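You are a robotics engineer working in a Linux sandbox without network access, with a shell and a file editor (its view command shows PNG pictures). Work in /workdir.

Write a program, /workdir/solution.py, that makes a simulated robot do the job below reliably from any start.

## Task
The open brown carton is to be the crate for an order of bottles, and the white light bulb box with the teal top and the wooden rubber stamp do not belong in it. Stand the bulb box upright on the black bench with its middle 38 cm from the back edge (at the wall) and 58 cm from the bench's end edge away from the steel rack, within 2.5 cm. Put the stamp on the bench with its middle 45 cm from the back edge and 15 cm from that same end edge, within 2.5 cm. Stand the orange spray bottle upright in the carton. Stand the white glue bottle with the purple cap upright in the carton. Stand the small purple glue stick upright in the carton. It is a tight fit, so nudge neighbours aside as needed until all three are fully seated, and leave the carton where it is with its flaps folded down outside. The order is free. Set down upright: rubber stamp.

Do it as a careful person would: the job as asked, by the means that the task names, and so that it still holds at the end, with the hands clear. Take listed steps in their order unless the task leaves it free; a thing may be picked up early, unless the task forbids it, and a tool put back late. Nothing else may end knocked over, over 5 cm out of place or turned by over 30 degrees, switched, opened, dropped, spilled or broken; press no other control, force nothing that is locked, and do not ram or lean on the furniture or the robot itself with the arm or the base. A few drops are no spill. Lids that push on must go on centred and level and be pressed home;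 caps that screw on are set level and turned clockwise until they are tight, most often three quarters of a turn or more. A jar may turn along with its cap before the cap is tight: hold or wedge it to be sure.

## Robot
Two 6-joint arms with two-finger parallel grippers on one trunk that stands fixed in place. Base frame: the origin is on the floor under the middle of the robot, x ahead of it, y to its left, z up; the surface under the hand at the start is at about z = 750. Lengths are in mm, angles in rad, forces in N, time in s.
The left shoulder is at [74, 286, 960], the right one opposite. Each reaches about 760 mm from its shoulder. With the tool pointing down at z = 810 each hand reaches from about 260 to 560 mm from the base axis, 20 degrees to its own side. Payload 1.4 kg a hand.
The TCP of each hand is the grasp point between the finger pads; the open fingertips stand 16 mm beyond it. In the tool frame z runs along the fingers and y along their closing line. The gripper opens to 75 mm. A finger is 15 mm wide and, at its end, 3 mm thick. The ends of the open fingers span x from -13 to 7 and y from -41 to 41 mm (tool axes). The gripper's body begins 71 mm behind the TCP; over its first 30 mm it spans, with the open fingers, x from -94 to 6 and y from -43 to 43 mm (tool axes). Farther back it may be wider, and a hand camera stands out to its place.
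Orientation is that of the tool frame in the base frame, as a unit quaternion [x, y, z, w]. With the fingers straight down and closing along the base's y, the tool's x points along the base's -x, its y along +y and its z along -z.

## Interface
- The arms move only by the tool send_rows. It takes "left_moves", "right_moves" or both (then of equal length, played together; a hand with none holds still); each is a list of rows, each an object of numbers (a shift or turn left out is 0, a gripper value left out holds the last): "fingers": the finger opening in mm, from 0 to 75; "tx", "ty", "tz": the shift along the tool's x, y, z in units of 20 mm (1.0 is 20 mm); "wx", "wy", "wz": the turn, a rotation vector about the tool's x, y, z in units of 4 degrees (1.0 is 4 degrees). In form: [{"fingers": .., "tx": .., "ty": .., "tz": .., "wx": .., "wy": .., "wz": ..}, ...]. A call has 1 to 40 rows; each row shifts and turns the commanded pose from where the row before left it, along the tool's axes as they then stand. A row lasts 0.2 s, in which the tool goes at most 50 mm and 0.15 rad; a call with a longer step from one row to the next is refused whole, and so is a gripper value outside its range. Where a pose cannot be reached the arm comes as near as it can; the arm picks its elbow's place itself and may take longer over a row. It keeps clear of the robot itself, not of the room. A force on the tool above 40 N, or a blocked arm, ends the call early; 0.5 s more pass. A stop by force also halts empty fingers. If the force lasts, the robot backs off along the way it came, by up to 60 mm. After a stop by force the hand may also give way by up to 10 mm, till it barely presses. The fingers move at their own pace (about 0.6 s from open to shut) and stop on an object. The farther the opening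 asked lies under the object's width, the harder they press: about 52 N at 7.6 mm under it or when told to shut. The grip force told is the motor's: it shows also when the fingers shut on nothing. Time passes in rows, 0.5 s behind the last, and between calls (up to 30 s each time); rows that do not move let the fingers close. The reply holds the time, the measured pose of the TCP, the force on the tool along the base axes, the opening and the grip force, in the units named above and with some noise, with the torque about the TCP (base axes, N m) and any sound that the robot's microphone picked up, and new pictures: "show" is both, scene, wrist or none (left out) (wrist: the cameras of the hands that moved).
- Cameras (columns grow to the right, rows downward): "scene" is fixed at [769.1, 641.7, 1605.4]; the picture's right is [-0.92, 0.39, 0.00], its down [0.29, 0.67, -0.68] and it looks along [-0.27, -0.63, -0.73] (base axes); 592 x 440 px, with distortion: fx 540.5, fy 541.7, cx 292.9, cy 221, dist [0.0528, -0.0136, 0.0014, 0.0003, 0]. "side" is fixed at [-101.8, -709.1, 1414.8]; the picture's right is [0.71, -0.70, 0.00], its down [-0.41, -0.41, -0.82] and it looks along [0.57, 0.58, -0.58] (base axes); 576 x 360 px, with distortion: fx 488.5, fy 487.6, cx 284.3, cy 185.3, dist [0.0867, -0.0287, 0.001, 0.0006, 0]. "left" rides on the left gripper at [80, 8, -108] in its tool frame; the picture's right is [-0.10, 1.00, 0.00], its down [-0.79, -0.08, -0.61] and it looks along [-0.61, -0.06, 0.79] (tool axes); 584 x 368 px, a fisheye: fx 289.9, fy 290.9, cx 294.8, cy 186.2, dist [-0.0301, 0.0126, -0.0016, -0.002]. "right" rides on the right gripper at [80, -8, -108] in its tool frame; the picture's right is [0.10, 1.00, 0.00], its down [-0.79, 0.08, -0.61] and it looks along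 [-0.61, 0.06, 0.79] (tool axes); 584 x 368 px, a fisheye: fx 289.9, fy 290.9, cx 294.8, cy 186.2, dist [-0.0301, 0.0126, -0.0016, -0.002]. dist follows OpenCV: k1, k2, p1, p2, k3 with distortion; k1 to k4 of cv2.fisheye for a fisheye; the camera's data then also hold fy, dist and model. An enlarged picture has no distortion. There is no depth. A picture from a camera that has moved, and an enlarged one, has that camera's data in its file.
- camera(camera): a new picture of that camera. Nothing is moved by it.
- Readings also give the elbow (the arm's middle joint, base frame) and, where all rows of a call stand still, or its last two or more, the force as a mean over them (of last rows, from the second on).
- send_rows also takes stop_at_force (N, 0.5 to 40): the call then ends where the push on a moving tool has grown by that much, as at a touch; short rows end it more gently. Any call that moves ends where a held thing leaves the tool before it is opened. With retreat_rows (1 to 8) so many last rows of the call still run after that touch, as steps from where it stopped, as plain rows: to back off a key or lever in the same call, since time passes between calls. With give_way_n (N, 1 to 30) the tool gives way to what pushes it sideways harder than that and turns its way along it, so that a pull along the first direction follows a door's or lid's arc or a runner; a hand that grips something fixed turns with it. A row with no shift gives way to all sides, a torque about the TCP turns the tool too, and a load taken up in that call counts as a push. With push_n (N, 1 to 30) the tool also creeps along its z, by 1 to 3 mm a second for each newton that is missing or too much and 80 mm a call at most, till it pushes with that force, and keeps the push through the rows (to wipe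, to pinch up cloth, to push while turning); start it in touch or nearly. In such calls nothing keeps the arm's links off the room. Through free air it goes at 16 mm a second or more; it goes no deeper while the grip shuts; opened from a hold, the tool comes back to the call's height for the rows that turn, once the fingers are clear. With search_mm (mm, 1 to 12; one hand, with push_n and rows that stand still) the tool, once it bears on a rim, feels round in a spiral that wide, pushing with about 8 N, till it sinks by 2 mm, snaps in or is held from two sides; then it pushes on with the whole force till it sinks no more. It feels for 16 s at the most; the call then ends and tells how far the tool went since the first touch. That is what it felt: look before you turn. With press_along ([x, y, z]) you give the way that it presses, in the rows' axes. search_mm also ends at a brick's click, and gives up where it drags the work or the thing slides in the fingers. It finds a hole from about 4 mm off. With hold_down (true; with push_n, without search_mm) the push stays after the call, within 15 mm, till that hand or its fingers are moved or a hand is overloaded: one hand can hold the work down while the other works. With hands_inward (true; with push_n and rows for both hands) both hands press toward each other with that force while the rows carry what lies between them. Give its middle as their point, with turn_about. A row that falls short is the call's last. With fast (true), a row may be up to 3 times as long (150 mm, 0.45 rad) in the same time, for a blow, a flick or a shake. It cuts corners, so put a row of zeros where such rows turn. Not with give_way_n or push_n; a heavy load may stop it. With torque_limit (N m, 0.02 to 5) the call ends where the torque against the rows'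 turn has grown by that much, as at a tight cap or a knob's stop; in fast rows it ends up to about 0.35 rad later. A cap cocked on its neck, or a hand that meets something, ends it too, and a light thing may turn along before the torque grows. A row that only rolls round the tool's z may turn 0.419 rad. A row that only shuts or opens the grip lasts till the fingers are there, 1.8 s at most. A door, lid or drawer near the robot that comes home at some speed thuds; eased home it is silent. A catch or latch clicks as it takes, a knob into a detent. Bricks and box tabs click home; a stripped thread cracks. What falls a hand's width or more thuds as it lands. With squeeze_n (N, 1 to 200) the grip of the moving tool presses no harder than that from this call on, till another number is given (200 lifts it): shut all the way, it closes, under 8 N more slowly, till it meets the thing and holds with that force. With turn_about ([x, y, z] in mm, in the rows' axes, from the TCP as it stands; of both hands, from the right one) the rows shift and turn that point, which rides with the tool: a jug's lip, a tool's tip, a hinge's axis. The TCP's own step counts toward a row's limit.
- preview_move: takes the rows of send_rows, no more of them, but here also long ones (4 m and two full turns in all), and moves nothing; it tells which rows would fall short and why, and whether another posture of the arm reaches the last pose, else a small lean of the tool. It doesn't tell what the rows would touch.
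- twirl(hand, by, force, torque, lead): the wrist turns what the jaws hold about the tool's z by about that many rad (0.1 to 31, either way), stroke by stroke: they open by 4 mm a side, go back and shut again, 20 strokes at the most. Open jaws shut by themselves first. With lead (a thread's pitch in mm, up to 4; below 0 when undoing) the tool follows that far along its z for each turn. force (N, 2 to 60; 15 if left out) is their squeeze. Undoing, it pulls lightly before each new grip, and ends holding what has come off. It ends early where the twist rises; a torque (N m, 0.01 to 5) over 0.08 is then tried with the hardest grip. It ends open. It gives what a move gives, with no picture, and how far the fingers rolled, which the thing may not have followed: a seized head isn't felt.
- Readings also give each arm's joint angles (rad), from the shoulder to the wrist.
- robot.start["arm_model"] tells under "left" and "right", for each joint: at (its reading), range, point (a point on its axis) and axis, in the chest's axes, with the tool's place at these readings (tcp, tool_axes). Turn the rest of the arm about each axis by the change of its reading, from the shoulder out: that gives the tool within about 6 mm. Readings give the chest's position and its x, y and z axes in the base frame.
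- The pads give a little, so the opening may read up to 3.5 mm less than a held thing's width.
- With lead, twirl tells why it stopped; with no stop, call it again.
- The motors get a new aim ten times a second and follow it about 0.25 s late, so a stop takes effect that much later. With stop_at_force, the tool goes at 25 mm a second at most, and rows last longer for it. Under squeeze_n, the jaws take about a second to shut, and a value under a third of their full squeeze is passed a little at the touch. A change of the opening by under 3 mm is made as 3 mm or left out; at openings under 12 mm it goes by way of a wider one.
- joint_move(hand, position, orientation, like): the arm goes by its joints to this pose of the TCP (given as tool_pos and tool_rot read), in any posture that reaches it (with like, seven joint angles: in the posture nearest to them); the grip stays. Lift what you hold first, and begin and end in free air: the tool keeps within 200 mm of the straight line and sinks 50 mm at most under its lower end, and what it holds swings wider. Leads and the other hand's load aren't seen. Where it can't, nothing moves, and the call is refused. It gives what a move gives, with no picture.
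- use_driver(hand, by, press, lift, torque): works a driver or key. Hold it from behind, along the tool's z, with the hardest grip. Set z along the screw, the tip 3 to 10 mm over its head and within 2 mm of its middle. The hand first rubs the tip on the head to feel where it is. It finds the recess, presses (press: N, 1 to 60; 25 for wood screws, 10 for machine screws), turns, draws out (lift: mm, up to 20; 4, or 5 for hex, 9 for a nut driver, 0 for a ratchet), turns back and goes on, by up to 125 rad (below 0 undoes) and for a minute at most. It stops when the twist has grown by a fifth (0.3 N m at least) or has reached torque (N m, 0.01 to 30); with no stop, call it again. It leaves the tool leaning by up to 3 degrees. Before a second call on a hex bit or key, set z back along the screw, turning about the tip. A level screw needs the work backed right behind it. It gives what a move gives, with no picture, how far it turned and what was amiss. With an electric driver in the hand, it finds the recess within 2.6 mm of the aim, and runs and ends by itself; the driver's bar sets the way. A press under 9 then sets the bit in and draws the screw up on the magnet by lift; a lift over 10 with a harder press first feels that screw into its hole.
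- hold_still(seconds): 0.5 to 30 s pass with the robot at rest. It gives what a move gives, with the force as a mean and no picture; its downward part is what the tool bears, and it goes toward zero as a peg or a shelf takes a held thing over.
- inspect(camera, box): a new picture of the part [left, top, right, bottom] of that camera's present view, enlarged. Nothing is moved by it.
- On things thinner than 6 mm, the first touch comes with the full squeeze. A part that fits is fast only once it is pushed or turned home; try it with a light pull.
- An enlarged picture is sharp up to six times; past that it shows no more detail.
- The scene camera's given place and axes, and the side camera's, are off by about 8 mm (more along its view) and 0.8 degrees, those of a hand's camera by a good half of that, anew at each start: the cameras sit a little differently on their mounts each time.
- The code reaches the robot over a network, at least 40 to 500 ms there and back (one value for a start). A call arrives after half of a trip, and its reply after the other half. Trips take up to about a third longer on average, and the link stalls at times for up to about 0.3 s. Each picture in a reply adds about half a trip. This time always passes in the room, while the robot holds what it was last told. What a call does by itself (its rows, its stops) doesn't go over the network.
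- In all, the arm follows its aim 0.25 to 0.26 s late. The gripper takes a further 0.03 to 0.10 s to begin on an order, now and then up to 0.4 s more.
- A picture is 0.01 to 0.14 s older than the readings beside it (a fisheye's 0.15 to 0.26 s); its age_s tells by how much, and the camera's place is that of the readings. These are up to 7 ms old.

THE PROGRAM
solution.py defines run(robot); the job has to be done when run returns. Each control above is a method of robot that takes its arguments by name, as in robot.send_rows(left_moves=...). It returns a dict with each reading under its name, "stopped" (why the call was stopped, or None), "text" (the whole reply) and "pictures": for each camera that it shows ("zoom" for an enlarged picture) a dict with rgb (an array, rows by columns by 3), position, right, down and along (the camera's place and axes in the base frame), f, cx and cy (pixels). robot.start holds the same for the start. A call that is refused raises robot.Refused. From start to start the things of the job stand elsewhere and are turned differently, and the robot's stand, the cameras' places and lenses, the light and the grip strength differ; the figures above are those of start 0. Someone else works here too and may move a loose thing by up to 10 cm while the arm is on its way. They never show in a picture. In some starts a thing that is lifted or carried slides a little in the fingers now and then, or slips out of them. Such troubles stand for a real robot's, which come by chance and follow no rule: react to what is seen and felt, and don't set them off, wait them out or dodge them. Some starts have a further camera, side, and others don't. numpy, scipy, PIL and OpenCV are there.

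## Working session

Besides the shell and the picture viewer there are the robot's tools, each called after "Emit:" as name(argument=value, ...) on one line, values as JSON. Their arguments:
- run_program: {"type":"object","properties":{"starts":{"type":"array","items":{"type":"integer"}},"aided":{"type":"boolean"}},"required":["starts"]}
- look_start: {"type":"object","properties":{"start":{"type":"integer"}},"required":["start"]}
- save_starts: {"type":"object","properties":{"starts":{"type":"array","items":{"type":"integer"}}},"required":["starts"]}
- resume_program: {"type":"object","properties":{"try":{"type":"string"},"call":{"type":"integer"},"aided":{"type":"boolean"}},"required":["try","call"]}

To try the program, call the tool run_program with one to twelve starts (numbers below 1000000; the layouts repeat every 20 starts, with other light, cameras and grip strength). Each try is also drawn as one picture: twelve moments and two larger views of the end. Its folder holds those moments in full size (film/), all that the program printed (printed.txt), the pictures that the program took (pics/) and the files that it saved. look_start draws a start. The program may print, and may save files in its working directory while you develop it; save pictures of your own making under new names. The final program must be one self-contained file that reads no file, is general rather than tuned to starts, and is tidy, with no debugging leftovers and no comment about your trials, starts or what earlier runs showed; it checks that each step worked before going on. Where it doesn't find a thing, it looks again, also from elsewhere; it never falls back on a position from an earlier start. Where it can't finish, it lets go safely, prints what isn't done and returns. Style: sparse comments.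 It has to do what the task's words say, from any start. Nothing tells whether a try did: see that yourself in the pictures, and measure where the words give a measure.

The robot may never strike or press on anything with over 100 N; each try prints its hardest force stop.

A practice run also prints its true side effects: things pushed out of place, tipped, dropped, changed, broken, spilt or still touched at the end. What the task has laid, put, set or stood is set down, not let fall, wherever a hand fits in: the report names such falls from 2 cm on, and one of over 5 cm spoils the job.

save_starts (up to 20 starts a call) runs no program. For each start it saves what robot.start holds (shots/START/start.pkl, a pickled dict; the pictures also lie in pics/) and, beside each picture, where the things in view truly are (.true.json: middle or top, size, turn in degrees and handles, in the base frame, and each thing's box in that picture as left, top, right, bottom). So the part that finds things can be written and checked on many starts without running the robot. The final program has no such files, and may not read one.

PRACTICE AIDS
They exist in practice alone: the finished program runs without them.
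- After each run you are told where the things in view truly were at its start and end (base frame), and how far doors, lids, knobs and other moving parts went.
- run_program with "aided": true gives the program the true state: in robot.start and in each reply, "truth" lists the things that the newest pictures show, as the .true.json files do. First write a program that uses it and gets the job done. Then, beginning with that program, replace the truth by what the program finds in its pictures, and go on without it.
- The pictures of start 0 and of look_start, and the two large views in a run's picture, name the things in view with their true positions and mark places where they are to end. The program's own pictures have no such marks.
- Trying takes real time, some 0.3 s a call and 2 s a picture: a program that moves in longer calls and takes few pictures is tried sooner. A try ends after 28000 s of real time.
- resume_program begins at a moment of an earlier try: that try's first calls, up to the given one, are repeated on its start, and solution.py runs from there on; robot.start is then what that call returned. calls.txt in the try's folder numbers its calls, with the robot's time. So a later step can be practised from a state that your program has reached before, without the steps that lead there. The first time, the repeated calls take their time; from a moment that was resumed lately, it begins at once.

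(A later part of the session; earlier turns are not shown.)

```bash
cd /workdir && cat parts/7_job.py
```

```text
# ---------------------------------------------------------------- the job

ABOVE_ALL = BENCH_Z + 225
POST = np.array([-0.7, -0.7, 2.0, 1.37, 0.87, -1.8])  # out of the way, the camera toward the bench
REGRIP_COST = 3.0
MOST_ATTEMPTS = 8


@dataclass
class Hold:
    name: str
    hand: str
    grip: np.ndarray
    width: float
    plan: Plan
    tries: int = 0


class Job:
    def __init__(self, robot):
        self.robot, self.world = robot, World()
        self.world.mount_cameras(robot.start)
        self.arms = {hand: Arm(robot, hand) for hand in SIDES}
        self.fixed = [camera for camera in robot.start["pictures"] if camera not in SIDES]
        self.wide_views, self.gains = {}, {}
        self.clutter, self.hold, self.missing = [], None, set(THINGS)
        self.attempts, self.moves = dict.fromkeys(THINGS, 0), dict.fromkeys(THINGS, 0)

    # ---- seeing

    def view(self, camera, focus=None):
        """A new picture; of a fixed camera, enlarged around the focus if that is given."""
        picture = None
        if focus is not None and camera in self.fixed:
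            wide = self.wide_views[camera]
            pixels = wide.project(apply(inverse(self.world.state[camera]), focus))
            middle, half = (pixels.min(0) + pixels.max(0)) / 2, np.maximum(np.ptp(pixels, axis=0) / 2 + 15, 60)
            box = np.clip([middle - half, middle + half], 0, wide.size).astype(int)
            if (box[1] - box[0]).min() > 50:
                picture = self.robot.inspect(camera=camera, box=box.ravel().tolist())["pictures"]["zoom"]
        whole = picture is None
        if whole:
            picture = self.robot.camera(camera=camera)["pictures"][camera]
            self.gains[camera] = grey_gains(picture["rgb"])
        view = View(camera, picture, self.gains[camera], {hand: arm.joints for hand, arm in self.arms.items()},
                    {hand: arm.opening for hand, arm in self.arms.items()})
        if camera in SIDES:
            view.unsteadiness *= 1 + 0.5 * self.arms[camera].weight
        elif whole:
            self.wide_views[camera] = view
        return view

    def look(self, hands=SIDES, at=None):
        """Checks all things against new pictures, and looks for those that aren't where they were."""
        world, held, focus = self.world, self.hold and self.hold.name, None
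        if held:
            world.add(held, self.held_pose(), HELD)
        if at:
            near = norm((world.state[at] - world.state["carton"])[:2, 3]) < 150
            names = (at, "carton") if near else (at,)
            focus = np.vstack([apply(world.state[name], SOLIDS[name].corners) for name in names])
            hands = SIDES if near and len(self.fixed) < 2 else hands
        views = [self.view(camera, focus) for camera in (*self.fixed, *hands)]
        seen, lost = world.observe(views, [name for name in world.things if name != held])
        self.missing -= seen
        if held:
            self.track(views)
        lost = [name for name in lost if name not in self.missing or name == at]
        if lost and at:
            views += [self.view(camera) for camera in self.fixed]
        for name in lost:
            self.seek(name, views)
        return views

    def track(self, views):
        """Follows the held thing, which may slide, swing or spin in the fingers."""
        hold, tool = self.hold, self.tool(self.hold.hand)
        swing, slide = combinations(np.arange(-84, 85, 12) * DEG, (0, 10, 20))
        slips = np.vstack([shift(z=-slide) @ tool @ turn(Y, swing) @ inverse(hold.grip),
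                           self.held_pose() @ turn(Z, np.arange(0, THINGS[hold.name].period, 20) * DEG)])
        self.world.follow(hold.name, slips, views)
        self.note_grip(inverse(self.world.state[hold.name]) @ tool)

    def note_grip(self, grip):
        self.hold.grip = grip
        self.arms[self.hold.hand].balance = (inverse(grip) @ [0, 0, THINGS[self.hold.name].balance_z, 1])[:3]

    def seek(self, name, views):
        """Finds a thing anew. What stands in the carton moves along with it."""
        world, before = self.world, self.world.things
        contents = [other for other in before
                    if name == "carton" and other != name and world.packed(other) and world.stands(other)]
        if not world.find(name, views, set(before) - self.missing - set(contents)):
            self.missing.add(name)
            return
        self.missing.discard(name)
        for other in contents:
            carried = nearest_turn(world.state[name], before[name]) @ inverse(before[name])
            world.add(other, carried @ before[other], STANDING)

    def look_from_above(self, hand, point):
        """Looks at a point from as steep an angle as the hand can reach."""
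        joints = self.cautious_planner(hand).viewpoints(point)
        if not len(joints):
            return []
        sights = (self.world.links(hand, joints)[-1] @ self.world.state[hand])[:, :3, 3] - point
        costs = 0.05 * norm(joints - POST) + norm(sights) / 3000 - unit(sights)[:, Z]
        self.travel(hand, joints[costs.argmin()])
        views = self.look([hand])
        self.travel(hand, POST)
        return views

    def search(self, name):
        """Looks for a missing thing from one place after another."""
        carton = self.world.state["carton"][:3, 3]
        points = [self.world.state[name][:3, 3]] * 2 if name in self.world.state else []
        points += [carton + [x, y, 0] for x, y in ((0, 0), (0, -250), (0, 250), (200, -200), (200, 200))]
        for count, point in enumerate(points):
            hands = sorted(SIDES, key=lambda hand: norm(point - arm_base(hand)))
            if name in self.missing:
                views = self.look_from_above(hands[count == 1], point + [0, 0, 50])
            if name in self.missing and views:
                self.seek(name, views)

    # ---- moving

    def tool(self, hand):
        return self.world.links(hand, self.arms[hand].joints)[-1]

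    def held_pose(self):
        return self.tool(self.hold.hand) @ inverse(self.hold.grip)

    def planner(self, hand, name=None):
        other = self.arms["left" if hand == "right" else "right"]
        fixtures = self.world.arm_bodies(other.hand, other.joints, OPEN) + [(solid, np.eye(4)) for solid in TRUNK]
        if self.world.bench is not None:
            fixtures += [(RACK, self.world.bench), (WALL, self.world.bench), *self.clutter]
        return Planner(self.world, hand, fixtures, name)

    def cautious_planner(self, hand):
        """While a thing isn't accounted for, the hand keeps above all of them."""
        planner = self.planner(hand)
        if self.world.bench is None or self.missing:
            planner.bodies.append(slab_to(ABOVE_ALL))
        return planner

    def travel(self, hand, goal):
        arm, hold = self.arms[hand], self.hold
        if hold and hold.hand == hand:
            route = self.planner(hand, hold.name).route(arm.joints, goal, hold.width, hold.grip)
        else:
            route = self.cautious_planner(hand).route(arm.joints, goal, arm.opening)
            if route is None:
                route = self.planner(hand).route(arm.joints, goal, arm.opening)
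        if route is None:
            raise Trouble("there is no clear way for the arm")
        for joints in route[1:]:
            arm.follow(joints, 28 - 2 * arm.weight if hold else 40)
        if arm.adrift:
            arm.anchor()

    def glide(self, hand, tools, within=None):
        """Takes the tool slowly through these poses."""
        arm = self.arms[hand]
        arm.follow(self.world.joints(hand, tools), 14)
        if within:
            arm.settle(within)
            DEBUG and print("   glide miss", arm.miss().round(1), "bias", (arm.bias / DEG).round(2))
            if norm(arm.miss()) > 10:
                raise Trouble("the hand was held up")

    def back_out(self, hand):
        """Takes the empty hand out from among the things."""
        arm, planner = self.arms[hand], self.planner(hand)
        if planner.arm_gap(arm.joints[None], arm.opening)[0] < TRANSIT_GAP - 4:
            way, cost = planner.bare_way(self.tool(hand), arm.opening)
            if np.isfinite(cost):
                self.glide(hand, nudge(self.tool(hand), way))

    def withdraw(self, hand):
        if norm(self.arms[hand].joints - POST) > 0.1:
            self.back_out(hand)
            self.travel(hand, POST)

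    # ---- getting to know the bench

    def raise_arms(self):
        for hand, arm in self.arms.items():
            tool = self.tool(hand)
            axis = np.cross(unit((tool[:3, 3] - arm_base(hand)) * [1, 1, 0]), [0, 0, 1])
            steps = [[0, 0, rise, *axis * tilt] for rise, tilt in ((12, 0.05), (35, 0.2), (75, 0.4), (120, 0.62))]
            arm.follow(self.world.joints(hand, nudge(tool, steps)), 25)
        for hand in SIDES:
            self.travel(hand, POST)

    def find_things(self, views):
        for name in ("carton", "spray", "glue", "stick", "box", "stamp"):
            if name in self.missing and (name == "carton" or "carton" not in self.missing):
                self.seek(name, views)

    def calibrate(self, hand):
        """Looks at the carton and along the bench from postures that differ widely."""
        carton, views, postures = self.world.state["carton"][:3, 3], [], [POST]
        for offset in ([0, 0, 90], [0, 0, 90], [0, 0, 90], [60, 170 * SIDES[hand], 0], [160, 90 * SIDES[hand], 0]):
            joints = self.cautious_planner(hand).viewpoints(carton + offset)
            if len(joints):
                postures.append(joints[norm(joints[:, None] - postures).min(1).argmax()])
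                self.travel(hand, postures[-1])
                views.append(self.view(hand))
                self.missing -= self.world.observe(views[-1:], list(self.world.things))[0]
        self.travel(hand, POST)
        return views

    def prepare(self):
        self.find_things([self.view(camera) for camera in self.fixed])
        if "carton" in self.missing:
            self.find_things([self.view(hand) for hand in SIDES])
        if "carton" in self.missing:
            raise Trouble("the carton was not found")
        self.missing = set(THINGS)
        views = [view for hand in SIDES for view in self.calibrate(hand)]
        bench = self.world.find_bench(views)
        if bench is None:
            raise Trouble("the bench's edges were not found")
        self.find_things(self.look() + views)
        self.clutter = [(solid, np.eye(4)) for solid in self.world.find_clutter(self.wide_views["scene"], bench)]
        self.world.bench = bench

    def survey(self):
        """Looks over the bench. At the end, nothing counts as in place until it is seen once more."""
        if not self.undone():
            self.missing = set(THINGS)
        self.find_things(self.look())
        for name in sorted(self.missing):
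            self.search(name)

    # ---- choosing the next move

    def done(self, name):
        if self.world.bench is None or name in self.missing or not self.world.stands(name):
            return False
        if name in GOALS:
            return norm((self.world.state[name] - self.world.bench @ GOALS[name])[:2, 3]) < 12
        return self.world.packed(name)

    def undone(self):
        return [name for name in (*GOALS, *BOTTLES) if not self.done(name)]

    def targets(self, name):
        world = self.world
        waiting = [other for other in BOTTLES if other != name and other in world.state and not world.packed(other)]
        if name in BOTTLES:
            return packing_targets(world, name, waiting)
        poses = (world.bench @ GOALS[name])[None] @ turn(Z, ANY_WAY * DEG)
        costs = tightness(gap_to(Planner(world, "left", [], name).things, SOLIDS[name], poses, 6) - 10)
        after = World({**world.state, name: poses[0]})
        for other in waiting:
            if norm(world.state[other][:2, 3] - poses[0, :2, 3]) < 250:
                costs += 10 * (ease_of_taking(after, other) > ease_of_taking(world, other) + 0.5)
        return poses, costs

    def plan(self, name):
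        """The best move for a thing: to where it belongs, or else to a place to grip it anew."""
        planners, (targets, costs) = [self.planner(hand, name) for hand in SIDES], self.targets(name)
        plans = [plan for planner in planners for plan in planner.transfers(targets, costs)]
        for upright in (True,) if self.world.stands(name) else (True, False):
            if min([plan.cost for plan in plans], default=np.inf) < (5 if upright else 15):
                break
            spots, spot_costs = parking_targets(self.world, name, self.clutter, upright)
            onward = np.min([planner.onward_costs(spots, targets, np.minimum(costs, 5)) for planner in planners], 0)
            targets = spots
            costs = spot_costs + np.minimum(onward, 8 if upright else 15) + REGRIP_COST * (1 + self.moves[name])
            plans += [replace(plan, parks=True) for planner in planners for plan in planner.transfers(targets, costs)]
        return min([plan for plan in plans if plan.cost < 3 * HOPELESS], key=lambda plan: plan.cost, default=None)

    def next_plan(self):
        undone = [name for name in self.undone() if name not in self.missing and self.attempts[name] < MOST_ATTEMPTS]
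        in_the_way = [name for name in undone if self.world.packed(name)]
        if any(name not in self.world.state or self.world.packed(name) for name in GOALS):
            undone = [name for name in undone if name in GOALS]
        detours = []
        for name in in_the_way + [name for name in undone if name not in in_the_way]:
            plan = self.plan(name)
            if plan and (name in in_the_way or not plan.parks):
                return plan
            if plan:
                detours.append(plan)
                if name in BOTTLES:
                    break
        return min(detours, key=lambda plan: self.moves[plan.name], default=None)

    # ---- moving one thing

    def take(self, plan):
        world, name, hand, way = self.world, plan.name, plan.hand, plan.take.bare
        arm, thing = self.arms[hand], THINGS[name]
        self.attempts[name] += 1
        arm.set_fingers(plan.take.opening)
        self.travel(hand, world.joints(hand, nudge(plan.take.pose @ plan.grip, way[-1])))
        for start, end in ((length_of(way), 38), (38, 0), (0, 0)):
            world.loosen(name, spread_of(3, 0, 0, 3))
            self.look([hand], at=name)
            planned, target = plan.take.pose @ plan.grip, world.state[name] @ plan.grip
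            if name in ("stick", "stamp"):
                target = shift(*(target - planned)[:3, 3]) @ planned
            change = between(planned, target)
            gone = name in self.missing and not world.packed(name)
            if gone or norm(change[:3]) > 9 or norm(change[3:]) > 0.2:
                raise Trouble(f"the {thing.label} has moved")
            tools = nudge(target, along(way, start, end))
            if norm(tools[-1, :3, 3] - self.tool(hand)[:3, 3]) > 4:
                self.glide(hand, tools, within=3)
        arm.set_fingers(0, 0, 0, 0, 0, 0, squeeze_n=thing.squeeze)
        DEBUG and print("   shut", arm.opening)
        self.moves[name] += 1
        if not -7 < arm.opening - plan.width < 5:
            arm.set_fingers(plan.take.opening)
            raise Trouble(f"the {thing.label} was not gripped")
        self.hold = Hold(name, hand, plan.grip, arm.opening + 1.5, plan)
        off_centre = (inverse(target) @ self.tool(hand))[Y, 3]
        self.note_grip(inverse(world.state[name]) @ self.tool(hand) @ shift(y=-off_centre))
        arm.aim, pose = arm.joints, self.held_pose()
        arm.bear(thing.weight)
        self.glide(hand, nudge(pose, plan.take.laden) @ self.hold.grip)
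        self.lift_clear()

    def check_hold(self):
        hold = self.hold
        if abs(self.arms[hold.hand].opening - hold.width) > 7:
            raise Trouble(f"the {THINGS[hold.name].label} slipped")
        self.look([hold.hand], at=hold.name)

    def lift_clear(self):
        """Lifts the held thing until it hangs free."""
        world, hold = self.world, self.hold
        for _ in range(4):
            self.check_hold()
            pose, planner = world.state[hold.name], self.planner(hold.hand, hold.name)
            if planner.transit_gap(self.arms[hold.hand].joints[None], hold.width, hold.grip)[0] > 8:
                return
            height = max(world.height(hold.name), 0)
            way, cost = planner.laden_way(shift(z=-height) @ pose, hold.grip, hold.width)
            if not np.isfinite(cost) or height > length_of(way) - 5:
                return
            steps = along(way, height, length_of(way))
            self.glide(hold.hand, nudge(pose, steps - steps[0]) @ hold.grip)

    def choose_stop(self):
        """Where to leave the thing, now that it is known how it hangs in the hand."""
        hold, stops = self.hold, []
        planner = self.planner(hold.hand, hold.name)
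        hold.tries += 1
        if hold.plan.parks and hold.tries <= 2:
            stops = [planner.stop(hold.plan.leave.pose, hold.grip, hold.width, LEAVE_SPARE)]
        elif hold.tries <= 3:
            stops = list(planner.leaves(hold.grip, hold.width, *self.targets(hold.name)))
        for upright in (True, False):
            if min([stop.cost for stop in stops], default=np.inf) > HOPELESS:
                spots, costs = parking_targets(self.world, hold.name, self.clutter, upright)
                stops += planner.leaves(hold.grip, hold.width, spots, costs + (5 if upright else 15))
        stop = min(stops, key=lambda stop: stop.cost, default=None)
        if stop is None or not np.isfinite(stop.cost):
            raise Trouble(f"there is no place to leave the {THINGS[hold.name].label}")
        return stop

    def lower(self, stop):
        """Brings the held thing down in stages, looking at each. Tells whether it got there."""
        world, hold = self.world, self.hold
        top, inside = length_of(stop.laden), world.in_carton(stop.pose[:3, 3])
        in_carton = inverse(world.state["carton"]) @ stop.pose
        room = self.planner(hold.hand, hold.name).leeway(nudge(stop.pose, stop.laden), hold.grip, hold.width)
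        self.travel(hold.hand, world.joints(hold.hand, nudge(stop.pose, stop.laden[-1]) @ hold.grip))
        heights = (top, top - 12, 80, 16, -2) if inside else (top, 16, -2)
        for start, end in zip(heights, heights[1:]):
            self.check_hold()
            pose = world.state["carton"] @ in_carton if inside else stop.pose
            rest = nudge(pose, along(stop.laden, start, 0))
            leeway = self.planner(hold.hand, hold.name).leeway(rest, hold.grip, hold.width)
            if leeway < min(room - 3, 2) or norm((pose - stop.pose)[:3, 3]) > 15:
                DEBUG and print("   NOTE no leeway", round(room, 1), start)
                return False
            self.glide(hold.hand, nudge(pose, along(stop.laden, start, end)) @ hold.grip, 3 if end > 0 else None)
        return self.seat(pose)

    def seat(self, pose):
        """Lets the floor take the weight. Tells whether the thing rests there as it should."""
        world, hold = self.world, self.hold
        arm, height = self.arms[hold.hand], np.inf
        arm.bear(0.0)
        for _ in range(3):
            self.check_hold()
            before, height = height, world.height(hold.name)
            DEBUG and print("   down", (world.state[hold.name] - pose)[:3, 3].round(1), round(height, 1), round(lean(inverse(pose) @ world.state[hold.name]) / DEG, 1))
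            if not 2.5 < height < before - 1.5:
                break
            lower = shift(z=-min(height + 1, 8)) @ world.links(hold.hand, arm.aim)[-1]
            arm.follow(world.joints(hold.hand, lower), 10, learn=False)
        if height < 8 and lean(inverse(pose) @ world.state[hold.name]) < 7 * DEG:
            return True
        arm.bear(THINGS[hold.name].weight)
        return False

    def let_go(self):
        hold, arm = self.hold, self.arms[self.hold.hand]
        self.hold, arm.weight, arm.balance = None, 0.0, np.zeros(3)
        self.world.rest(hold.name)
        self.missing.add(hold.name)
        if arm.opening > EMPTY:
            wide = opening_for(hold.width, LEAVE_SPARE)
            arm.relax()
            arm.set_fingers(*np.minimum([arm.opening + 4, arm.opening + 9, wide], wide))
            self.back_out(hold.hand)
        self.look([hold.hand], at=hold.name)

    def leave(self):
        for _ in range(3):
            if self.lower(self.choose_stop()):
                return self.let_go()
            self.lift_clear()
        raise Trouble(f"the {THINGS[self.hold.name].label} did not go down")

    def clear_hands(self):
        """Sets down what is still held, and takes the hands to their posts."""
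        if self.hold and self.arms[self.hold.hand].opening < EMPTY:
            self.let_go()
        elif self.hold:
            self.hold.width = self.arms[self.hold.hand].opening + 1.5
            self.lift_clear()
            self.leave()
        for hand in SIDES:
            self.withdraw(hand)

    def advance(self):
        """Does the next step. Tells whether there was one."""
        self.clear_hands()
        if self.world.bench is None:
            self.prepare()
        self.survey()
        plan = self.next_plan()
        if plan:
            DEBUG and print("PLAN", plan.name, plan.hand, "parks" * plan.parks, round(plan.take.cost, 1), round(plan.leave.cost, 1), "tilt", round(180 - lean(plan.grip) / DEG), plan.grip[:3, 3].round(), plan.leave.pose[:3, 3].round(), round(lean(plan.leave.pose) / DEG))
            self.take(plan)
            self.leave()
        return plan is not None

    def put_down_here(self):
        """The last resort: lowers the held thing until it meets something, and opens the hand."""
        hold, arm = self.hold, self.arms[self.hold.hand]
        for _ in range(30):
            self.glide(hold.hand, shift(z=[-8]) @ self.world.links(hold.hand, arm.aim)[-1])
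            self.world.add(hold.name, self.held_pose(), HELD)
            if self.world.height(hold.name) < 3 or arm.miss()[Z] < -8:
                break
        arm.bear(0.0)
        self.let_go()


def tried(step):
    """Runs a step and gives its result, or None after trouble."""
    try:
        return step()
    except Trouble as trouble:
        print(f"Trouble: {trouble}.")


def run(robot):
    job = Job(robot)
    tried(job.raise_arms)
    for _ in range(30):
        if tried(job.advance) is False:
            break
    tried(job.clear_hands)
    if job.hold:
        tried(job.put_down_here)
        tried(job.clear_hands)
    undone = ", ".join(THINGS[name].label for name in job.undone())
    print(f"Not in place: {undone}." if undone else "All done.")
```

```bash
cd /workdir && cat parts/3_vision.py parts/6_arm.py; cat dev/debug.py dev/util.py dev/t_cal.py
```

```text
# ---------------------------------------------------------------- pictures

def grey_gains(rgb):
    """Channel gains that make the picture's commonest near-grey neutral."""
    pixels = cv2.blur(rgb, (5, 5)).astype(np.float32)[::3, ::3].reshape(-1, 3)
    logs = np.log(pixels[(pixels.mean(1) > 20) & (pixels.max(1) < 245)] + 2)
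    logs -= logs.mean(1, keepdims=True)
    cast = np.zeros(3)
    for radius in (0.25, 0.15, 0.08, 0.05, 0.05):
        near = norm(logs - cast) < radius
        if near.sum() > 20:
            cast = logs[near].mean(0)
    return np.exp(-cast).astype(np.float32)


def tints(pixels):
    logs = np.log(pixels + 6)
    return logs[..., 0] - logs[..., 1], logs[..., 1] - logs[..., 2], pixels.mean(-1)


def likeness(pixels, colour):
    """How well pixels agree with a model colour, from 0 to 1."""
    red, yellow, light = tints(pixels)
    if colour == CARD:
        return (expit((red - 0.08) / 0.03) * expit((0.55 - red) / 0.06)
                * expit((yellow - 0.15) / 0.05) * expit((1.0 - yellow) / 0.15))
    if colour == ORANGE:
        return expit((red - 0.2) / 0.04) * expit((yellow - 0.7) / 0.15) * expit((light - 18) / 4)
    if colour == WHITE:
        return expit((0.38 - np.hypot(red, yellow)) / 0.05) * expit((light - 28) / 6)
    if colour == PURPLE:
        return expit((red - 0.12) / 0.05) * expit((-yellow - 0.3) / 0.07)
    if colour == TEAL:
        return expit((-red - 0.2) / 0.04) * expit((0.12 - yellow) / 0.04)
    return (expit((red - 0.2) / 0.03) * expit((0.6 - red) / 0.05)
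            * expit((yellow - 0.2) / 0.05) * expit((0.95 - yellow) / 0.08))


def cast_rays(bodies, rays):
    """Depth, colour and body of the first hit; the bodies are (solid, pose in the camera)."""
    depth = np.full(len(rays), np.inf)
    colour, owner = np.full(len(rays), NOTHING), np.full(len(rays), -1)
    for index, (solid, pose) in enumerate(bodies):
        eye, local = inverse(pose)[:3, 3], rays @ pose[:3, :3]
        for part in solid.parts:
            offset = part.centre - eye
            near = np.nonzero(offset @ offset - (local @ offset) ** 2 < part.radius ** 2)[0]
            if not len(near):
                continue
            slope = local[near] @ part.planes[:, :3].T + 1e-12
            reach = -(part.planes[:, :3] @ eye + part.planes[:, 3]) / slope
            enter = np.where(slope < 0, reach, -np.inf).max(1)
            hit = (enter < np.where(slope > 0, reach, np.inf).min(1)) & (enter > 0) & (enter < depth[near])
            near = near[hit]
            depth[near], colour[near], owner[near] = enter[hit], part.colour, index
    return depth, colour, owner


@dataclass
class Outline:
    """Points on a body's visible outline: in its own frame, and in the picture."""
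    points: np.ndarray
    pixels: np.ndarray
    normals: np.ndarray
    depth: np.ndarray
    colour: np.ndarray

    def __len__(self):
        return len(self.depth)

    def __getitem__(self, keep):
        return Outline(*[field[keep] for field in vars(self).values()])


class View:
    """One picture, with the arms' readings at that time."""

    def __init__(self, camera, picture, gains, joints, openings):
        self.camera, self.joints, self.openings = camera, joints, openings
        self.image = picture["rgb"].astype(np.float32) * gains
        self.size = np.array(self.image.shape[1::-1])
        self.focal = np.array([picture["f"], picture.get("fy", picture["f"])])
        self.middle = np.array([picture["cx"], picture["cy"]])
        self.lens, self.dist = picture.get("model"), picture.get("dist")
        self.unsteadiness = np.repeat([0.6, 0.12 * DEG] if camera in SIDES else [0.2, 0.01 * DEG], 3)
        self.pose = None

    def distort(self, flat):
        square = (flat ** 2).sum(-1, keepdims=True)
        if self.lens == "fisheye":
            return flat * np.polyval([*self.dist[::-1], 1], np.minimum(square, 2.3))
        if self.lens == "radial":
            k1, k2, p1, p2, k3 = self.dist
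            square = np.minimum(square, 1.0)
            return (flat * (np.polyval([k3, k2, k1, 1], square) + 2 * (flat @ [p2, p1])[..., None])
                    + square * [p2, p1])
        return flat

    def project(self, points):
        if self.lens == "fisheye":
            off = norm(points[..., :2]) + 1e-9
            flat = points[..., :2] * (np.minimum(np.arctan2(off, points[..., Z]), 1.5) / off)[..., None]
        else:
            flat = points[..., :2] / np.maximum(points[..., Z:], 1e-3)
        return self.distort(flat) * self.focal + self.middle

    def rays(self, pixels):
        flat = wanted = (pixels - self.middle) / self.focal
        for _ in range(4):
            flat = flat + wanted - self.distort(flat)
        if self.lens == "fisheye":
            angle = norm(flat)[:, None] + 1e-9
            return np.hstack([flat * np.sin(angle) / angle, np.cos(angle)])
        return unit(np.hstack([flat, np.ones((len(flat), 1))]))

    def shows(self, pixels):
        inside = ((pixels > 4) & (pixels < self.size - 5)).all(-1)
        return inside & (norm(pixels - self.middle) < self.focal[0]) if self.lens == "fisheye" else inside

    def sample(self, pixels, image=None):
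        return cv2.remap(self.image if image is None else image, pixels.astype(np.float32), None,
                         cv2.INTER_LINEAR, borderMode=cv2.BORDER_REPLICATE)

    def silhouette(self, part, pose, spacing):
        corners = apply(pose, part.corners)
        ahead = unit(corners.mean(0))
        if ahead[Z] < 0.2 or (corners @ ahead).min() < 10:
            return None
        right = unit(np.cross([0, 1, 0], ahead))
        flat = corners @ np.stack([right, np.cross(ahead, right)], 1) / (corners @ ahead)[:, None]
        loop = cv2.convexHull((1000 * flat).astype(np.float32), returnPoints=False)[:, 0]
        loop = np.append(loop, loop[0])
        run = np.append(0, np.cumsum(norm(np.diff(unit(corners[loop]), axis=0)))) * self.focal[0]
        marks = np.arange(spacing / 2, run[-1], spacing)
        edge = np.searchsorted(run, marks) - 1
        along = np.diff(part.corners[loop], axis=0)[edge]
        points = part.corners[loop[edge]] + along * ((marks - run[edge]) / np.diff(run)[edge])[:, None]
        seen = apply(pose, points)
        pixels = self.project(seen)
        tangent = self.project(apply(pose, points + 0.01 * along)) - pixels + 1e-12
        return points, pixels, unit(tangent[:, ::-1] * [1, -1]), norm(seen), np.full(len(seen), part.colour)

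    def outline(self, bodies, index):
        """Where that body's colours end in this picture, if the bodies lie as given."""
        solid, pose = bodies[index]
        extent = norm(solid.high - solid.low) * self.focal[0] / norm(apply(pose, solid.centre[None])[0])
        pieces = [self.silhouette(part, pose, np.clip(extent / 40, 2, 9))
                  for part in solid.parts if part.colour != PLAIN]
        pieces = [piece for piece in pieces if piece is not None]
        if not pieces:
            return []
        line = Outline(*[np.concatenate(field) for field in zip(*pieces)])
        line = line[self.shows(line.pixels)]
        if not len(line):
            return []
        probes = line.pixels + np.array([-1.2, 1.2, 4.0])[:, None, None] * line.normals
        depth, colour, owner = [a.reshape(3, -1) for a in cast_rays(bodies, self.rays(probes.reshape(-1, 2)))]
        own = (owner[0] == index) & (colour[0] == line.colour) & (depth[0] > line.depth - 40)
        behind = (depth[1:] > line.depth - 6).all(0) | ((owner[1] == index) & (line.colour != WHITE))
        return line[own & behind & (colour[1] != line.colour)]

    def edges(self, line, spread):
        """How far along each normal the colour truly ends, and the evidence for it."""
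        reach = np.ceil(min(2.2 * np.max(spread), 45)) + 2
        steps = np.arange(-reach, reach + 0.1, 0.5)
        probes = line.pixels[:, None] + steps[:, None] * line.normals[:, None]
        across = line.normals[:, None, ::-1] * [1, -1]
        profile = sum(self.sample(probes + k * across) for k in (-1, 0, 1)) / 3
        alike = np.zeros(profile.shape[:2])
        for colour in np.unique(line.colour):
            alike[line.colour == colour] = likeness(profile[line.colour == colour], colour)
        drop = profile[:, 2:-6] - profile[:, 6:-2]
        contrast, steps, scale = norm(drop), steps[4:-4], 3 + 0.1 * profile[:, 2:-6].mean(-1)
        by_light = np.isin(line.colour, (WHITE, WOOD))[:, None]
        darker = np.where((line.colour == WOOD)[:, None], contrast, drop.mean(-1))
        ends = np.maximum(1 - alike[:, 8:], by_light * expit(3 * (darker / scale - 1.2)))
        evidence = alike[:, :-8] * ends * contrast / (contrast + 1.7 * scale)
        best = (evidence * np.exp(-0.2 * (steps / np.reshape(spread, (-1, 1))) ** 2)).argmax(1)
        rows = np.arange(len(line))
        window = np.clip(best[:, None] + np.arange(-2, 3), 1, len(steps) - 2)
        peak = window[rows, contrast[rows[:, None], window].argmax(1)]
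        before, at, after = (contrast[rows, peak + k] for k in (-1, 0, 1))
        fine = np.clip(0.5 * (before - after) / np.minimum(before - 2 * at + after, -1e-6), -1, 1)
        return steps[peak] + 0.5 * fine, np.clip(evidence[rows, best] / 0.35, 0, 1)

    def patches(self, colour):
        """Middles and areas of the patches of a colour."""
        mask = (likeness(cv2.blur(self.image, (3, 3)), colour) > 0.5).astype(np.uint8)
        _, _, stats, middles = cv2.connectedComponentsWithStats(mask)
        return middles[1:], stats[1:, cv2.CC_STAT_AREA]

    def match(self, bodies, index, reach):
        """How well a body's colours agree with the picture, and the shift that suits them best."""
        solid, pose = bodies[index]
        corners = self.project(apply(pose, solid.corners))
        if not self.shows(corners).any():
            return np.nan, np.zeros(2)
        step = max(1.0, np.ptp(corners, axis=0).max() / 32)
        pad = int(reach / step) + 1
        axes = [np.arange(low - (pad + 4) * step, high + (pad + 4) * step, step)
                for low, high in zip(corners.min(0), corners.max(0))]
        wide = np.stack(np.meshgrid(*axes), -1)
        grid = wide[pad:-pad, pad:-pad]
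        _, colour, owner = [a.reshape(grid.shape[:2])
                            for a in cast_rays(bodies, self.rays(grid.reshape(-1, 2)))]
        seen, shown, scores = self.sample(wide), self.shows(grid), []
        for shade in {part.colour for part in solid.parts} - {PLAIN}:
            own = ((owner == index) & (colour == shade) & shown).astype(np.float32)
            near, far = (cv2.dilate(own, np.ones((n, n), np.uint8)) for n in (3, 7))
            border = (far - near) * (colour != shade) * ((owner != index) | (colour != PLAIN)) * shown
            if own.sum() > 10 and border.any():
                template = own / own.sum() - border / border.sum()
                scores.append(cv2.matchTemplate(likeness(seen, shade), template, cv2.TM_CCORR))
        if not scores:
            return np.nan, np.zeros(2)
        _, score, _, best = cv2.minMaxLoc((np.mean(scores, 0) + np.min(scores, 0)) / 2)
        return score, (np.array(best) - pad) * step


# ---------------------------------------------------------------- moving a soft arm

FRICTION = np.array([0.28, 0.55, 0.6, 0.38, 0.42, 0.36]) * DEG
EMPTY = 3.0
ROW_KEYS = ("tx", "ty", "tz", "wx", "wy", "wz")
ROW_UNITS = np.repeat([20, 4 * DEG], 3)


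class Arm:
    """Steers the joint readings to their aims, allowing for friction and for the load."""

    def __init__(self, robot, hand):
        self.robot, self.hand = robot, hand
        self.joints, self.opening = read_joints(robot.start, hand), robot.start[f"{hand}_grip_width"]
        self.aim = self.command = self.joints
        self.adrift = False
        self.bias, self.friction, self.drag = np.zeros(6), FRICTION.copy(), np.zeros(6)
        self.doubt = np.tile(np.diag([0.3 * DEG, 0.15 * DEG]) ** 2, (6, 1, 1))
        self.weight, self.balance = 0.0, np.zeros(3)

    def lead(self, joints):
        """How far the command has to lie beyond these readings."""
        tools = link_poses(self.hand, joints + 1e-4 * np.eye(7, 6))[-1]
        heights = apply(tools, self.balance[None])[:, 0, Z]
        return self.bias + self.friction * self.drag + self.weight * (heights[:6] - heights[6]) / 1e-4 / STIFFNESS

    def steps(self, commands):
        tools = link_poses(self.hand, commands)[-1]
        return between(np.eye(4), inverse(tools[:-1]) @ tools[1:])

    def send(self, rows, **options):
        try:
            reply = self.robot.send_rows(**{f"{self.hand}_moves": rows + [{}]}, **options)
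        except self.robot.Refused as refusal:
            raise Trouble(f"a move was refused ({refusal})") from None
        self.joints, self.opening = read_joints(reply, self.hand), reply[f"{self.hand}_grip_width"]
        if reply["stopped"] or "out of reach" in reply["text"]:
            DEBUG and print("   STOP", reply["stopped"], [l for l in reply["text"].splitlines() if "reach" in l], self.opening)
            self.weight *= self.opening > EMPTY
            self.drag = np.zeros(6)
            self.anchor(adrift=True)
            raise Trouble(reply["stopped"] or "a pose was out of reach")

    def anchor(self, adrift=False):
        """Reckons the command from the readings, as a stop has changed it. That is exact only in free air."""
        self.aim, self.command, self.adrift = self.joints, self.joints + self.lead(self.joints), adrift

    def go_through(self, commands):
        path = [self.command]
        for command in commands:
            for count in itertools.count(2):
                piece = np.linspace(path[-1], command, count)
                steps = self.steps(piece)
                if norm(steps[:, :3]).max() < 48 and norm(steps[:, 3:]).max() < 0.145:
                    break
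            path.extend(piece[1:])
        for first in range(0, len(path) - 1, 38):
            piece = np.array(path[first:first + 39])
            self.send([dict(zip(ROW_KEYS, step)) for step in (self.steps(piece) / ROW_UNITS).tolist()])
            self.command = piece[-1]

    def play(self, aims):
        commands, before = [], self.joints
        for aim in aims:
            self.drag = np.clip(self.drag + (aim - before) / (0.1 * DEG), -1, 1)
            commands.append(np.clip(aim + self.lead(aim), JOINT_LOW - 0.02, JOINT_HIGH))
            before = aim
        self.go_through(commands)
        self.aim = aims[-1]

    def follow(self, path, pace, learn=True):
        """Goes through these joint angles at about that many mm a row, easing in and out."""
        if joint_room(path).min() < -0.03:
            raise Trouble("a pose was out of reach")
        path = np.vstack([self.joints, path])
        run = np.append(0, np.cumsum(norm(np.diff(path, axis=0) * JOINT_SWEEP)))
        time = np.linspace(0, 1, int(1.5 * run[-1] / pace) + 3)[1:]
        self.play(np.stack([np.interp(run[-1] * time ** 2 * (3 - 2 * time), run, angles) for angles in path.T], 1))
        DEBUG and log_move(self, path, run[-1], learn)
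        if learn and not self.adrift:
            self.learn(run[-1])

    def learn(self, distance):
        """A Kalman filter for each joint's bias and friction, from where it came to rest."""
        self.doubt += np.diag([(0.06 + min(distance, 400) / 1500) * DEG, 0.03 * DEG]) ** 2
        slopes = np.stack([np.ones(6), self.drag], 1)
        spread = (self.doubt @ slopes[..., None])[..., 0]
        gain = spread / ((slopes * spread).sum(1, keepdims=True) + (0.08 * DEG) ** 2)
        self.doubt -= gain[..., None] * spread[:, None]
        bias, friction = gain.T * np.clip(self.aim - self.joints, -DEG, DEG)
        self.bias = np.clip(self.bias + bias, -2 * DEG, 2 * DEG)
        self.friction = np.clip(self.friction + friction, 0.2 * FRICTION, 2 * FRICTION)

    def miss(self):
        """From where the thing in the hand, or the empty tool, is to where it should be."""
        tools = link_poses(self.hand, np.array([self.joints, self.aim]))[-1]
        return np.diff(apply(tools, self.balance[None])[:, 0], axis=0)[0]

    def settle(self, within):
        for _ in range(4):
            if norm(self.miss() * [1, 1, 0.6]) > within:
                self.follow(self.aim, 20)

    def bear(self, weight):
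        """Takes up a load, or lets the bench have it, without moving."""
        commands, old = [], self.weight
        for self.weight in np.linspace(old, weight, int(abs(weight - old)) + 2)[1:]:
            commands.append(self.aim + self.lead(self.aim))
        self.go_through(commands)

    def relax(self):
        """Stops pressing on anything, so that the hand stays put when it opens."""
        self.aim, self.drag = self.joints, np.zeros(6)
        self.go_through([self.aim + self.lead(self.aim)])

    def set_fingers(self, *openings, **options):
        self.send([{"fingers": float(opening)} for opening in openings] + [{}], **options)



# ======== practice harness (measures only; the program never reads the truth) ========
import pickle, time, traceback, os
np.set_printoptions(precision=2, suppress=True, linewidth=170)
_NAMES = {'order carton': 'carton', 'light bulb box': 'box', 'rubber stamp': 'stamp', 'glue stick': 'stick',
          'glue bottle': 'glue', 'small spray bottle': 'spray'}
_S = dict(truth={}, n=0, t=0.0, calls=0, pics=0, log=[], raw={})
_SAVE, _BUDGET, _NOSIDE = True, 560, 0
_out, _print = open('log.txt', 'w'), print


def print(*a, **k):
    _print(*a, file=_out, flush=True)
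    if isinstance(a[0], str) and a[0].startswith(('All done', 'Not in', 'calls', 'Trouble', 'Traceback')):
        _print(str(a[0])[-110:], *a[1:])


def _true_poses(T):
    out = {}
    for t in T:
        n = _NAMES.get(t['name'])
        if not n or 'centre' not in t:
            continue
        _S['raw'][n] = t
        P = shift(t['centre'][0], t['centre'][1], t['foot_top_z'][0]) @ turn(Z, t['yaw'] * DEG + (np.pi / 2 if n == 'carton' else 0))
        out[n] = P @ shift(8.3) if n == 'spray' else P
    return out


class _Proxy:
    def __init__(self, robot):
        self._r, self.start, self.Refused = robot, robot.start, robot.Refused
        _S['truth'].update(_true_poses(robot.start.get('truth', [])))
        _S['first'] = dict(_S['raw'])
        if _NOSIDE and int(robot.start['pictures']['scene']['f'] * 10) % _NOSIDE == 0:
            self.start = dict(robot.start, pictures={k: v for k, v in robot.start['pictures'].items() if k != 'side'})
        print('   NOTE cameras', list(robot.start['pictures']), list(self.start['pictures']))

    def __getattr__(self, key):
        f = getattr(self._r, key)

        def call(**kw):
            if _S['pics'] > _BUDGET:
                raise RuntimeError('picture budget')
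            r = f(**kw)
            _S['calls'] += 1
            _S['pics'] += len(r.get('pictures') or {})
            _S['t'] = r.get('t', _S['t'])
            _S['truth'].update(_true_poses(r.get('truth') or []))
            if 'sound' in r['text'].lower() or 'heard' in r['text'].lower():
                print('   SOUND', [l for l in r['text'].splitlines() if 'sound' in l.lower() or 'heard' in l.lower()])
            return r
        return call


def _draw(w, v):
    im = np.clip(v.image, 0, 255).astype(np.uint8).copy()
    B = w.scenery(v, v.pose if v.pose is not None else w.eye(v))
    for i, n in enumerate(w.things):
        l = v.outline(B, i)
        if not len(l):
            continue
        noise = np.hypot(.5, .5 * v.focal[0] / l.depth)
        o, e = v.edges(l, 2 * noise)
        for p, a, b, s in zip(l.pixels, o, e, noise):
            c = (0, 255, 0) if b > .5 and abs(a) < 2.5 * s else (255, 0, 0) if b <= .5 else (255, 255, 0)
            cv2.circle(im, tuple(int(round(x)) for x in p * 16), 14, c, -1, cv2.LINE_AA, 4)
    return im


def _errors(job, names):
    T, W = _S['truth'], job.world.things
    if 'carton' not in T or 'carton' not in W:
        return ''
    off = (W['carton'] - T['carton'])[:3, 3] * [1, 1, 0]
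    out = [f"carton@{T['carton'][:2, 3].round(1)} {heading(T['carton']) / DEG:.1f} off {off[:2].round(1)}"]
    for n in names:
        if n in T and n in W and n != 'carton':
            c = apply(W[n], np.array([[-8.3 * (n == 'spray'), 0, SOLIDS[n].centre[2]]]))[0]
            d = c - _S['raw'][n]['centre'] - off
            per = THINGS[n].period
            yaw = 0 if per == 1 else ((heading(W[n]) - heading(T[n])) / DEG + per / 2) % per - per / 2
            out.append(f"{n} {d.round(1)} y{yaw:.0f} l{lean(W[n]) / DEG:.1f}/{_S['raw'][n].get('tilt', '')}")
    return ' | '.join(out)


_look = Job.look


def _look_dbg(self, hands=SIDES, at=None):
    before, hold = self.world.copy(), self.hold and dict(vars(self.hold), plan=None)
    views = _look(self, hands, at)
    _S['n'] += 1
    print(f"   #{_S['n']} call {_S['calls']} t={_S['t']:.0f}", _errors(self, [at] if at else list(self.world.things)))
    if _SAVE:
        ims = [_draw(self.world, v) for v in views[:4]]
        ims = [cv2.resize(i, None, fx=330 / i.shape[0], fy=330 / i.shape[0], interpolation=cv2.INTER_AREA) for i in ims]
        cv2.imwrite(f"look{_S['n']:03d}.jpg", np.hstack(ims)[..., ::-1], [cv2.IMWRITE_JPEG_QUALITY, 90])
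        _S['log'].append(dict(n=_S['n'], state=before.state, cov=before.covariance, after=self.world.state, truth=dict(_S['raw']),
                              hold=hold, bench=self.world.bench, at=at, first=_S['first'],
                              views=[_pack(v) for v in views]))
    return views


def _pack(v):
    d = dict(vars(v))
    d['image'] = cv2.imencode('.png', np.clip(v.image, 0, 255).astype(np.uint8))[1]
    return d


_find_bench = World.find_bench


def _find_bench_dbg(self, views):
    b = _find_bench(self, views)
    _S['log'].append(dict(n=0, state=self.state, cov=self.covariance, truth=dict(_S['raw']), views=[_pack(v) for v in views]))
    return b


World.find_bench = _find_bench_dbg
Job.look = _look_dbg
_run = run


def run(robot):
    t0 = time.process_time()
    try:
        _run(_Proxy(robot))
    except Exception:
        print(traceback.format_exc())
    if _SAVE:
        pickle.dump(_S['log'], open('log.pkl', 'wb'))
    print(f"calls {_S['calls']} pics {_S['pics']} t {_S['t']:.0f} cpu {time.process_time() - t0:.0f}")


def log_move(arm, path, distance, learn):
    _S.setdefault('moves', []).append(dict(hand=arm.hand, call=_S['calls'], start=path[0], aim=arm.aim, command=arm.command, joints=arm.joints,
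                                           drag=arm.drag, bias=arm.bias, friction=arm.friction, weight=arm.weight, distance=distance, learn=learn))
    pickle.dump(_S['moves'], open('moves.pkl', 'wb'))


# ---- dev-only drills: tip a thing over by hand, or make the belief wrong
_DRILL = False
_lift_clear, _survey = Job.lift_clear, Job.survey


def _drills(job):
    if 'drills' not in _S:
        rng = np.random.default_rng(int(job.robot.start['pictures']['scene']['f'] * 100))
        _S['rng'] = rng
        names = list(rng.permutation(['stamp', 'stick', 'glue', 'spray', 'box']))
        _S['drills'] = dict(tip=names[:2], move=names[2:4]) if _DRILL else dict(tip=[], move=[])
        print('   NOTE drills', _S['drills'])
    return _S['drills']


def _lift_clear_dbg(self):
    _lift_clear(self)
    hold = self.hold
    if hold.name not in _drills(self)['tip']:
        return
    _S['drills']['tip'].remove(hold.name)
    w, rng, arm = self.world, _S['rng'], self.arms[hold.hand]
    pl = self.planner(hold.hand, hold.name)
    home = hold.plan.leave.pose if hold.name in GOALS else hold.plan.take.pose
    for k in range(400):
        a = rng.uniform(0, 6.3)
        P = nudge(shift(*rng.normal(0, 5 + k / 4, 2), 0) @ home, [0, 0, 0, np.cos(a) * .75, np.sin(a) * .75, 0])
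        P = shift(z=BENCH_Z + 25 - bottom_of(hold.name, P)) @ P
        J = w.joints(hold.hand, P @ hold.grip)
        if joint_room(J) > .15 and P[0, 3] > w.bench[0, 3] - 670 - (hold.name not in GOALS) * 80 and joint_room(w.joints(hold.hand, P @ hold.grip @ shift(z=-60))) > .05 and pl.transit_gap(J[None], 60, hold.grip)[0] > 18:
            break
    else:
        return print('   NOTE no drill pose')
    self.travel(hold.hand, J)
    print('   NOTE tipping', hold.name, P[:3, 3].round())
    try:
        arm.set_fingers(75, 75, 75, 75, 75)
    except Trouble:
        pass
    arm.bear(0.0)
    up = w.joints(hold.hand, nudge(self.tool(hold.hand), np.array([[*(-self.tool(hold.hand)[:3, 2] * d + [0, 0, d * .3]), 0, 0, 0] for d in (25, 50, 75)])))
    arm.follow(up[joint_room(up) > 0], 14)
    arm.set_fingers(0, 0, 0, 0, 0, 0)
    w.add(hold.name, shift(*P[:2, 3], BENCH_Z + 30), HELD)
    raise Trouble('drill: dropped')


def _survey_dbg(self):
    _survey(self)
    w = self.world
    todo = [n for n in self.undone() if n not in self.missing]
    if todo and todo[0] in _drills(self)['move'] and not w.packed(todo[0]) and not any(w.packed(n) for n in GOALS):
        n, rng = todo[0], _S['rng']
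        _S['drills']['move'].remove(n)
        for k in range(100):
            a, r = rng.uniform(0, 6.3), rng.uniform(30, 100)
            P = shift(r * np.cos(a), r * np.sin(a)) @ w.state[n] @ turn(Z, rng.uniform(-.6, .6))
            if gap_to(self.planner('left', n).things + [(CARTON_FILLED, w.state['carton'])], SOLIDS[n], P[None], 8)[0] > 30:
                w.state[n] = P
                return print('   NOTE belief moved', n, round(r))


Job.lift_clear, Job.survey = _lift_clear_dbg, _survey_dbg
import sys,pickle,json,time,glob
sys.path.insert(0,'/workdir/dev')
import sol
from sol import *
np.set_printoptions(precision=2,suppress=True,linewidth=170)
NAMES={'order carton':'carton','light bulb box':'box','rubber stamp':'stamp','glue stick':'stick','glue bottle':'glue','small spray bottle':'spray'}
def true_poses(T):
    out={}
    for t in T:
        n=NAMES.get(t['name'])
        if not n: continue
        yaw=t['yaw']*DEG+(np.pi/2 if n=='carton' else 0)
        P=shift(t['centre'][0],t['centre'][1],t['foot_top_z'][0])@turn(Z,yaw)
        if n=='spray': P=P@shift(8.3)
        out[n]=P
    return out
def shot(k):
    d=pickle.load(open(f'/workdir/shots/{k}/start.pkl','rb')); T={}
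    for f in glob.glob(f'/workdir/shots/{k}/pics/*.true.json'):
        for t in json.load(open(f))['things']: T[t['name']]=t
    return d,true_poses(T.values())
def mkview(cam,r,pic=None,gains=None):
    pic=pic or r['pictures'][cam]
    return View(cam,pic,grey_gains(pic['rgb']) if gains is None else gains,{h:read_joints(r,h) for h in SIDES},{h:r[h+'_grip_width'] for h in SIDES})
def err(n,P,T):
    d=between(T,P); per=THINGS[n].period
    return np.r_[d[:3],0 if per==1 else ((heading(P)-heading(T))/DEG+per/2)%per-per/2]
def draw(w,v,scale=1):
    im=cv2.resize(np.clip(v.image,0,255).astype(np.uint8),None,fx=scale,fy=scale,interpolation=cv2.INTER_CUBIC)
    eye=v.pose if v.pose is not None else w.eye(v)
    B=w.scenery(v,eye)
    for i,n in enumerate(w.things):
        l=v.outline(B,i)
        if not len(l): continue
        noise=np.hypot(.5,.5*v.focal[0]/l.depth)
        o,e=v.edges(l,2*noise)
        for p,a,b,s in zip(l.pixels,o,e,noise):
            c=(0,255,0) if b>.5 and abs(a)<2.5*s else (255,0,0) if b<=.5 else (255,255,0)
            cv2.circle(im,tuple(int(round(x)) for x in ((p+.5)*scale-.5)*16),16,c,-1,cv2.LINE_AA,4)
    return im
def sheet(ims,path,cols=3):
    H=max(i.shape[0] for i in ims);W=max(i.shape[1] for i in ims)
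    ims=[np.pad(i,((0,H-i.shape[0]),(0,W-i.shape[1]),(0,0))) for i in ims]
    ims+=[ims[0]*0]*(-len(ims)%cols)
    cv2.imwrite(path,np.vstack([np.hstack(ims[i:i+cols]) for i in range(0,len(ims),cols)])[...,::-1])
def unpack(d):
    v=View.__new__(View); v.__dict__.update(d); v.image=cv2.imdecode(d['image'],1).astype(np.float32); return v
def load(run):
    return pickle.load(open(f'/workdir/runs/{run}/log.pkl','rb'))
def truth_in(e,state):
    """true poses moved into the filter's frame (upright things only)"""
    T=true_poses([t for t in e['truth'].values()])
    off=(state['carton']-T['carton'])[:3,3]*[1,1,0]
    return {n:shift(*off)@P for n,P in T.items() if e['truth'][n].get('tilt',0)<3}
from util import *
import json
def first_world(run):
    """the world as it is before the arms are calibrated: things from the log's final state, cameras reset"""
    e=[x for x in load(run) if x['n']==0][0]
    return e
if __name__=='__main__':
    L=load(sys.argv[1]); e=L[0]
    print(e.keys(), [v['camera'] for v in e['views']])
    for k,v in e['state'].items():
        if isinstance(k,tuple): print(k,(v/DEG).round(1) if v.ndim==1 else v[:3,3].round(1))
```

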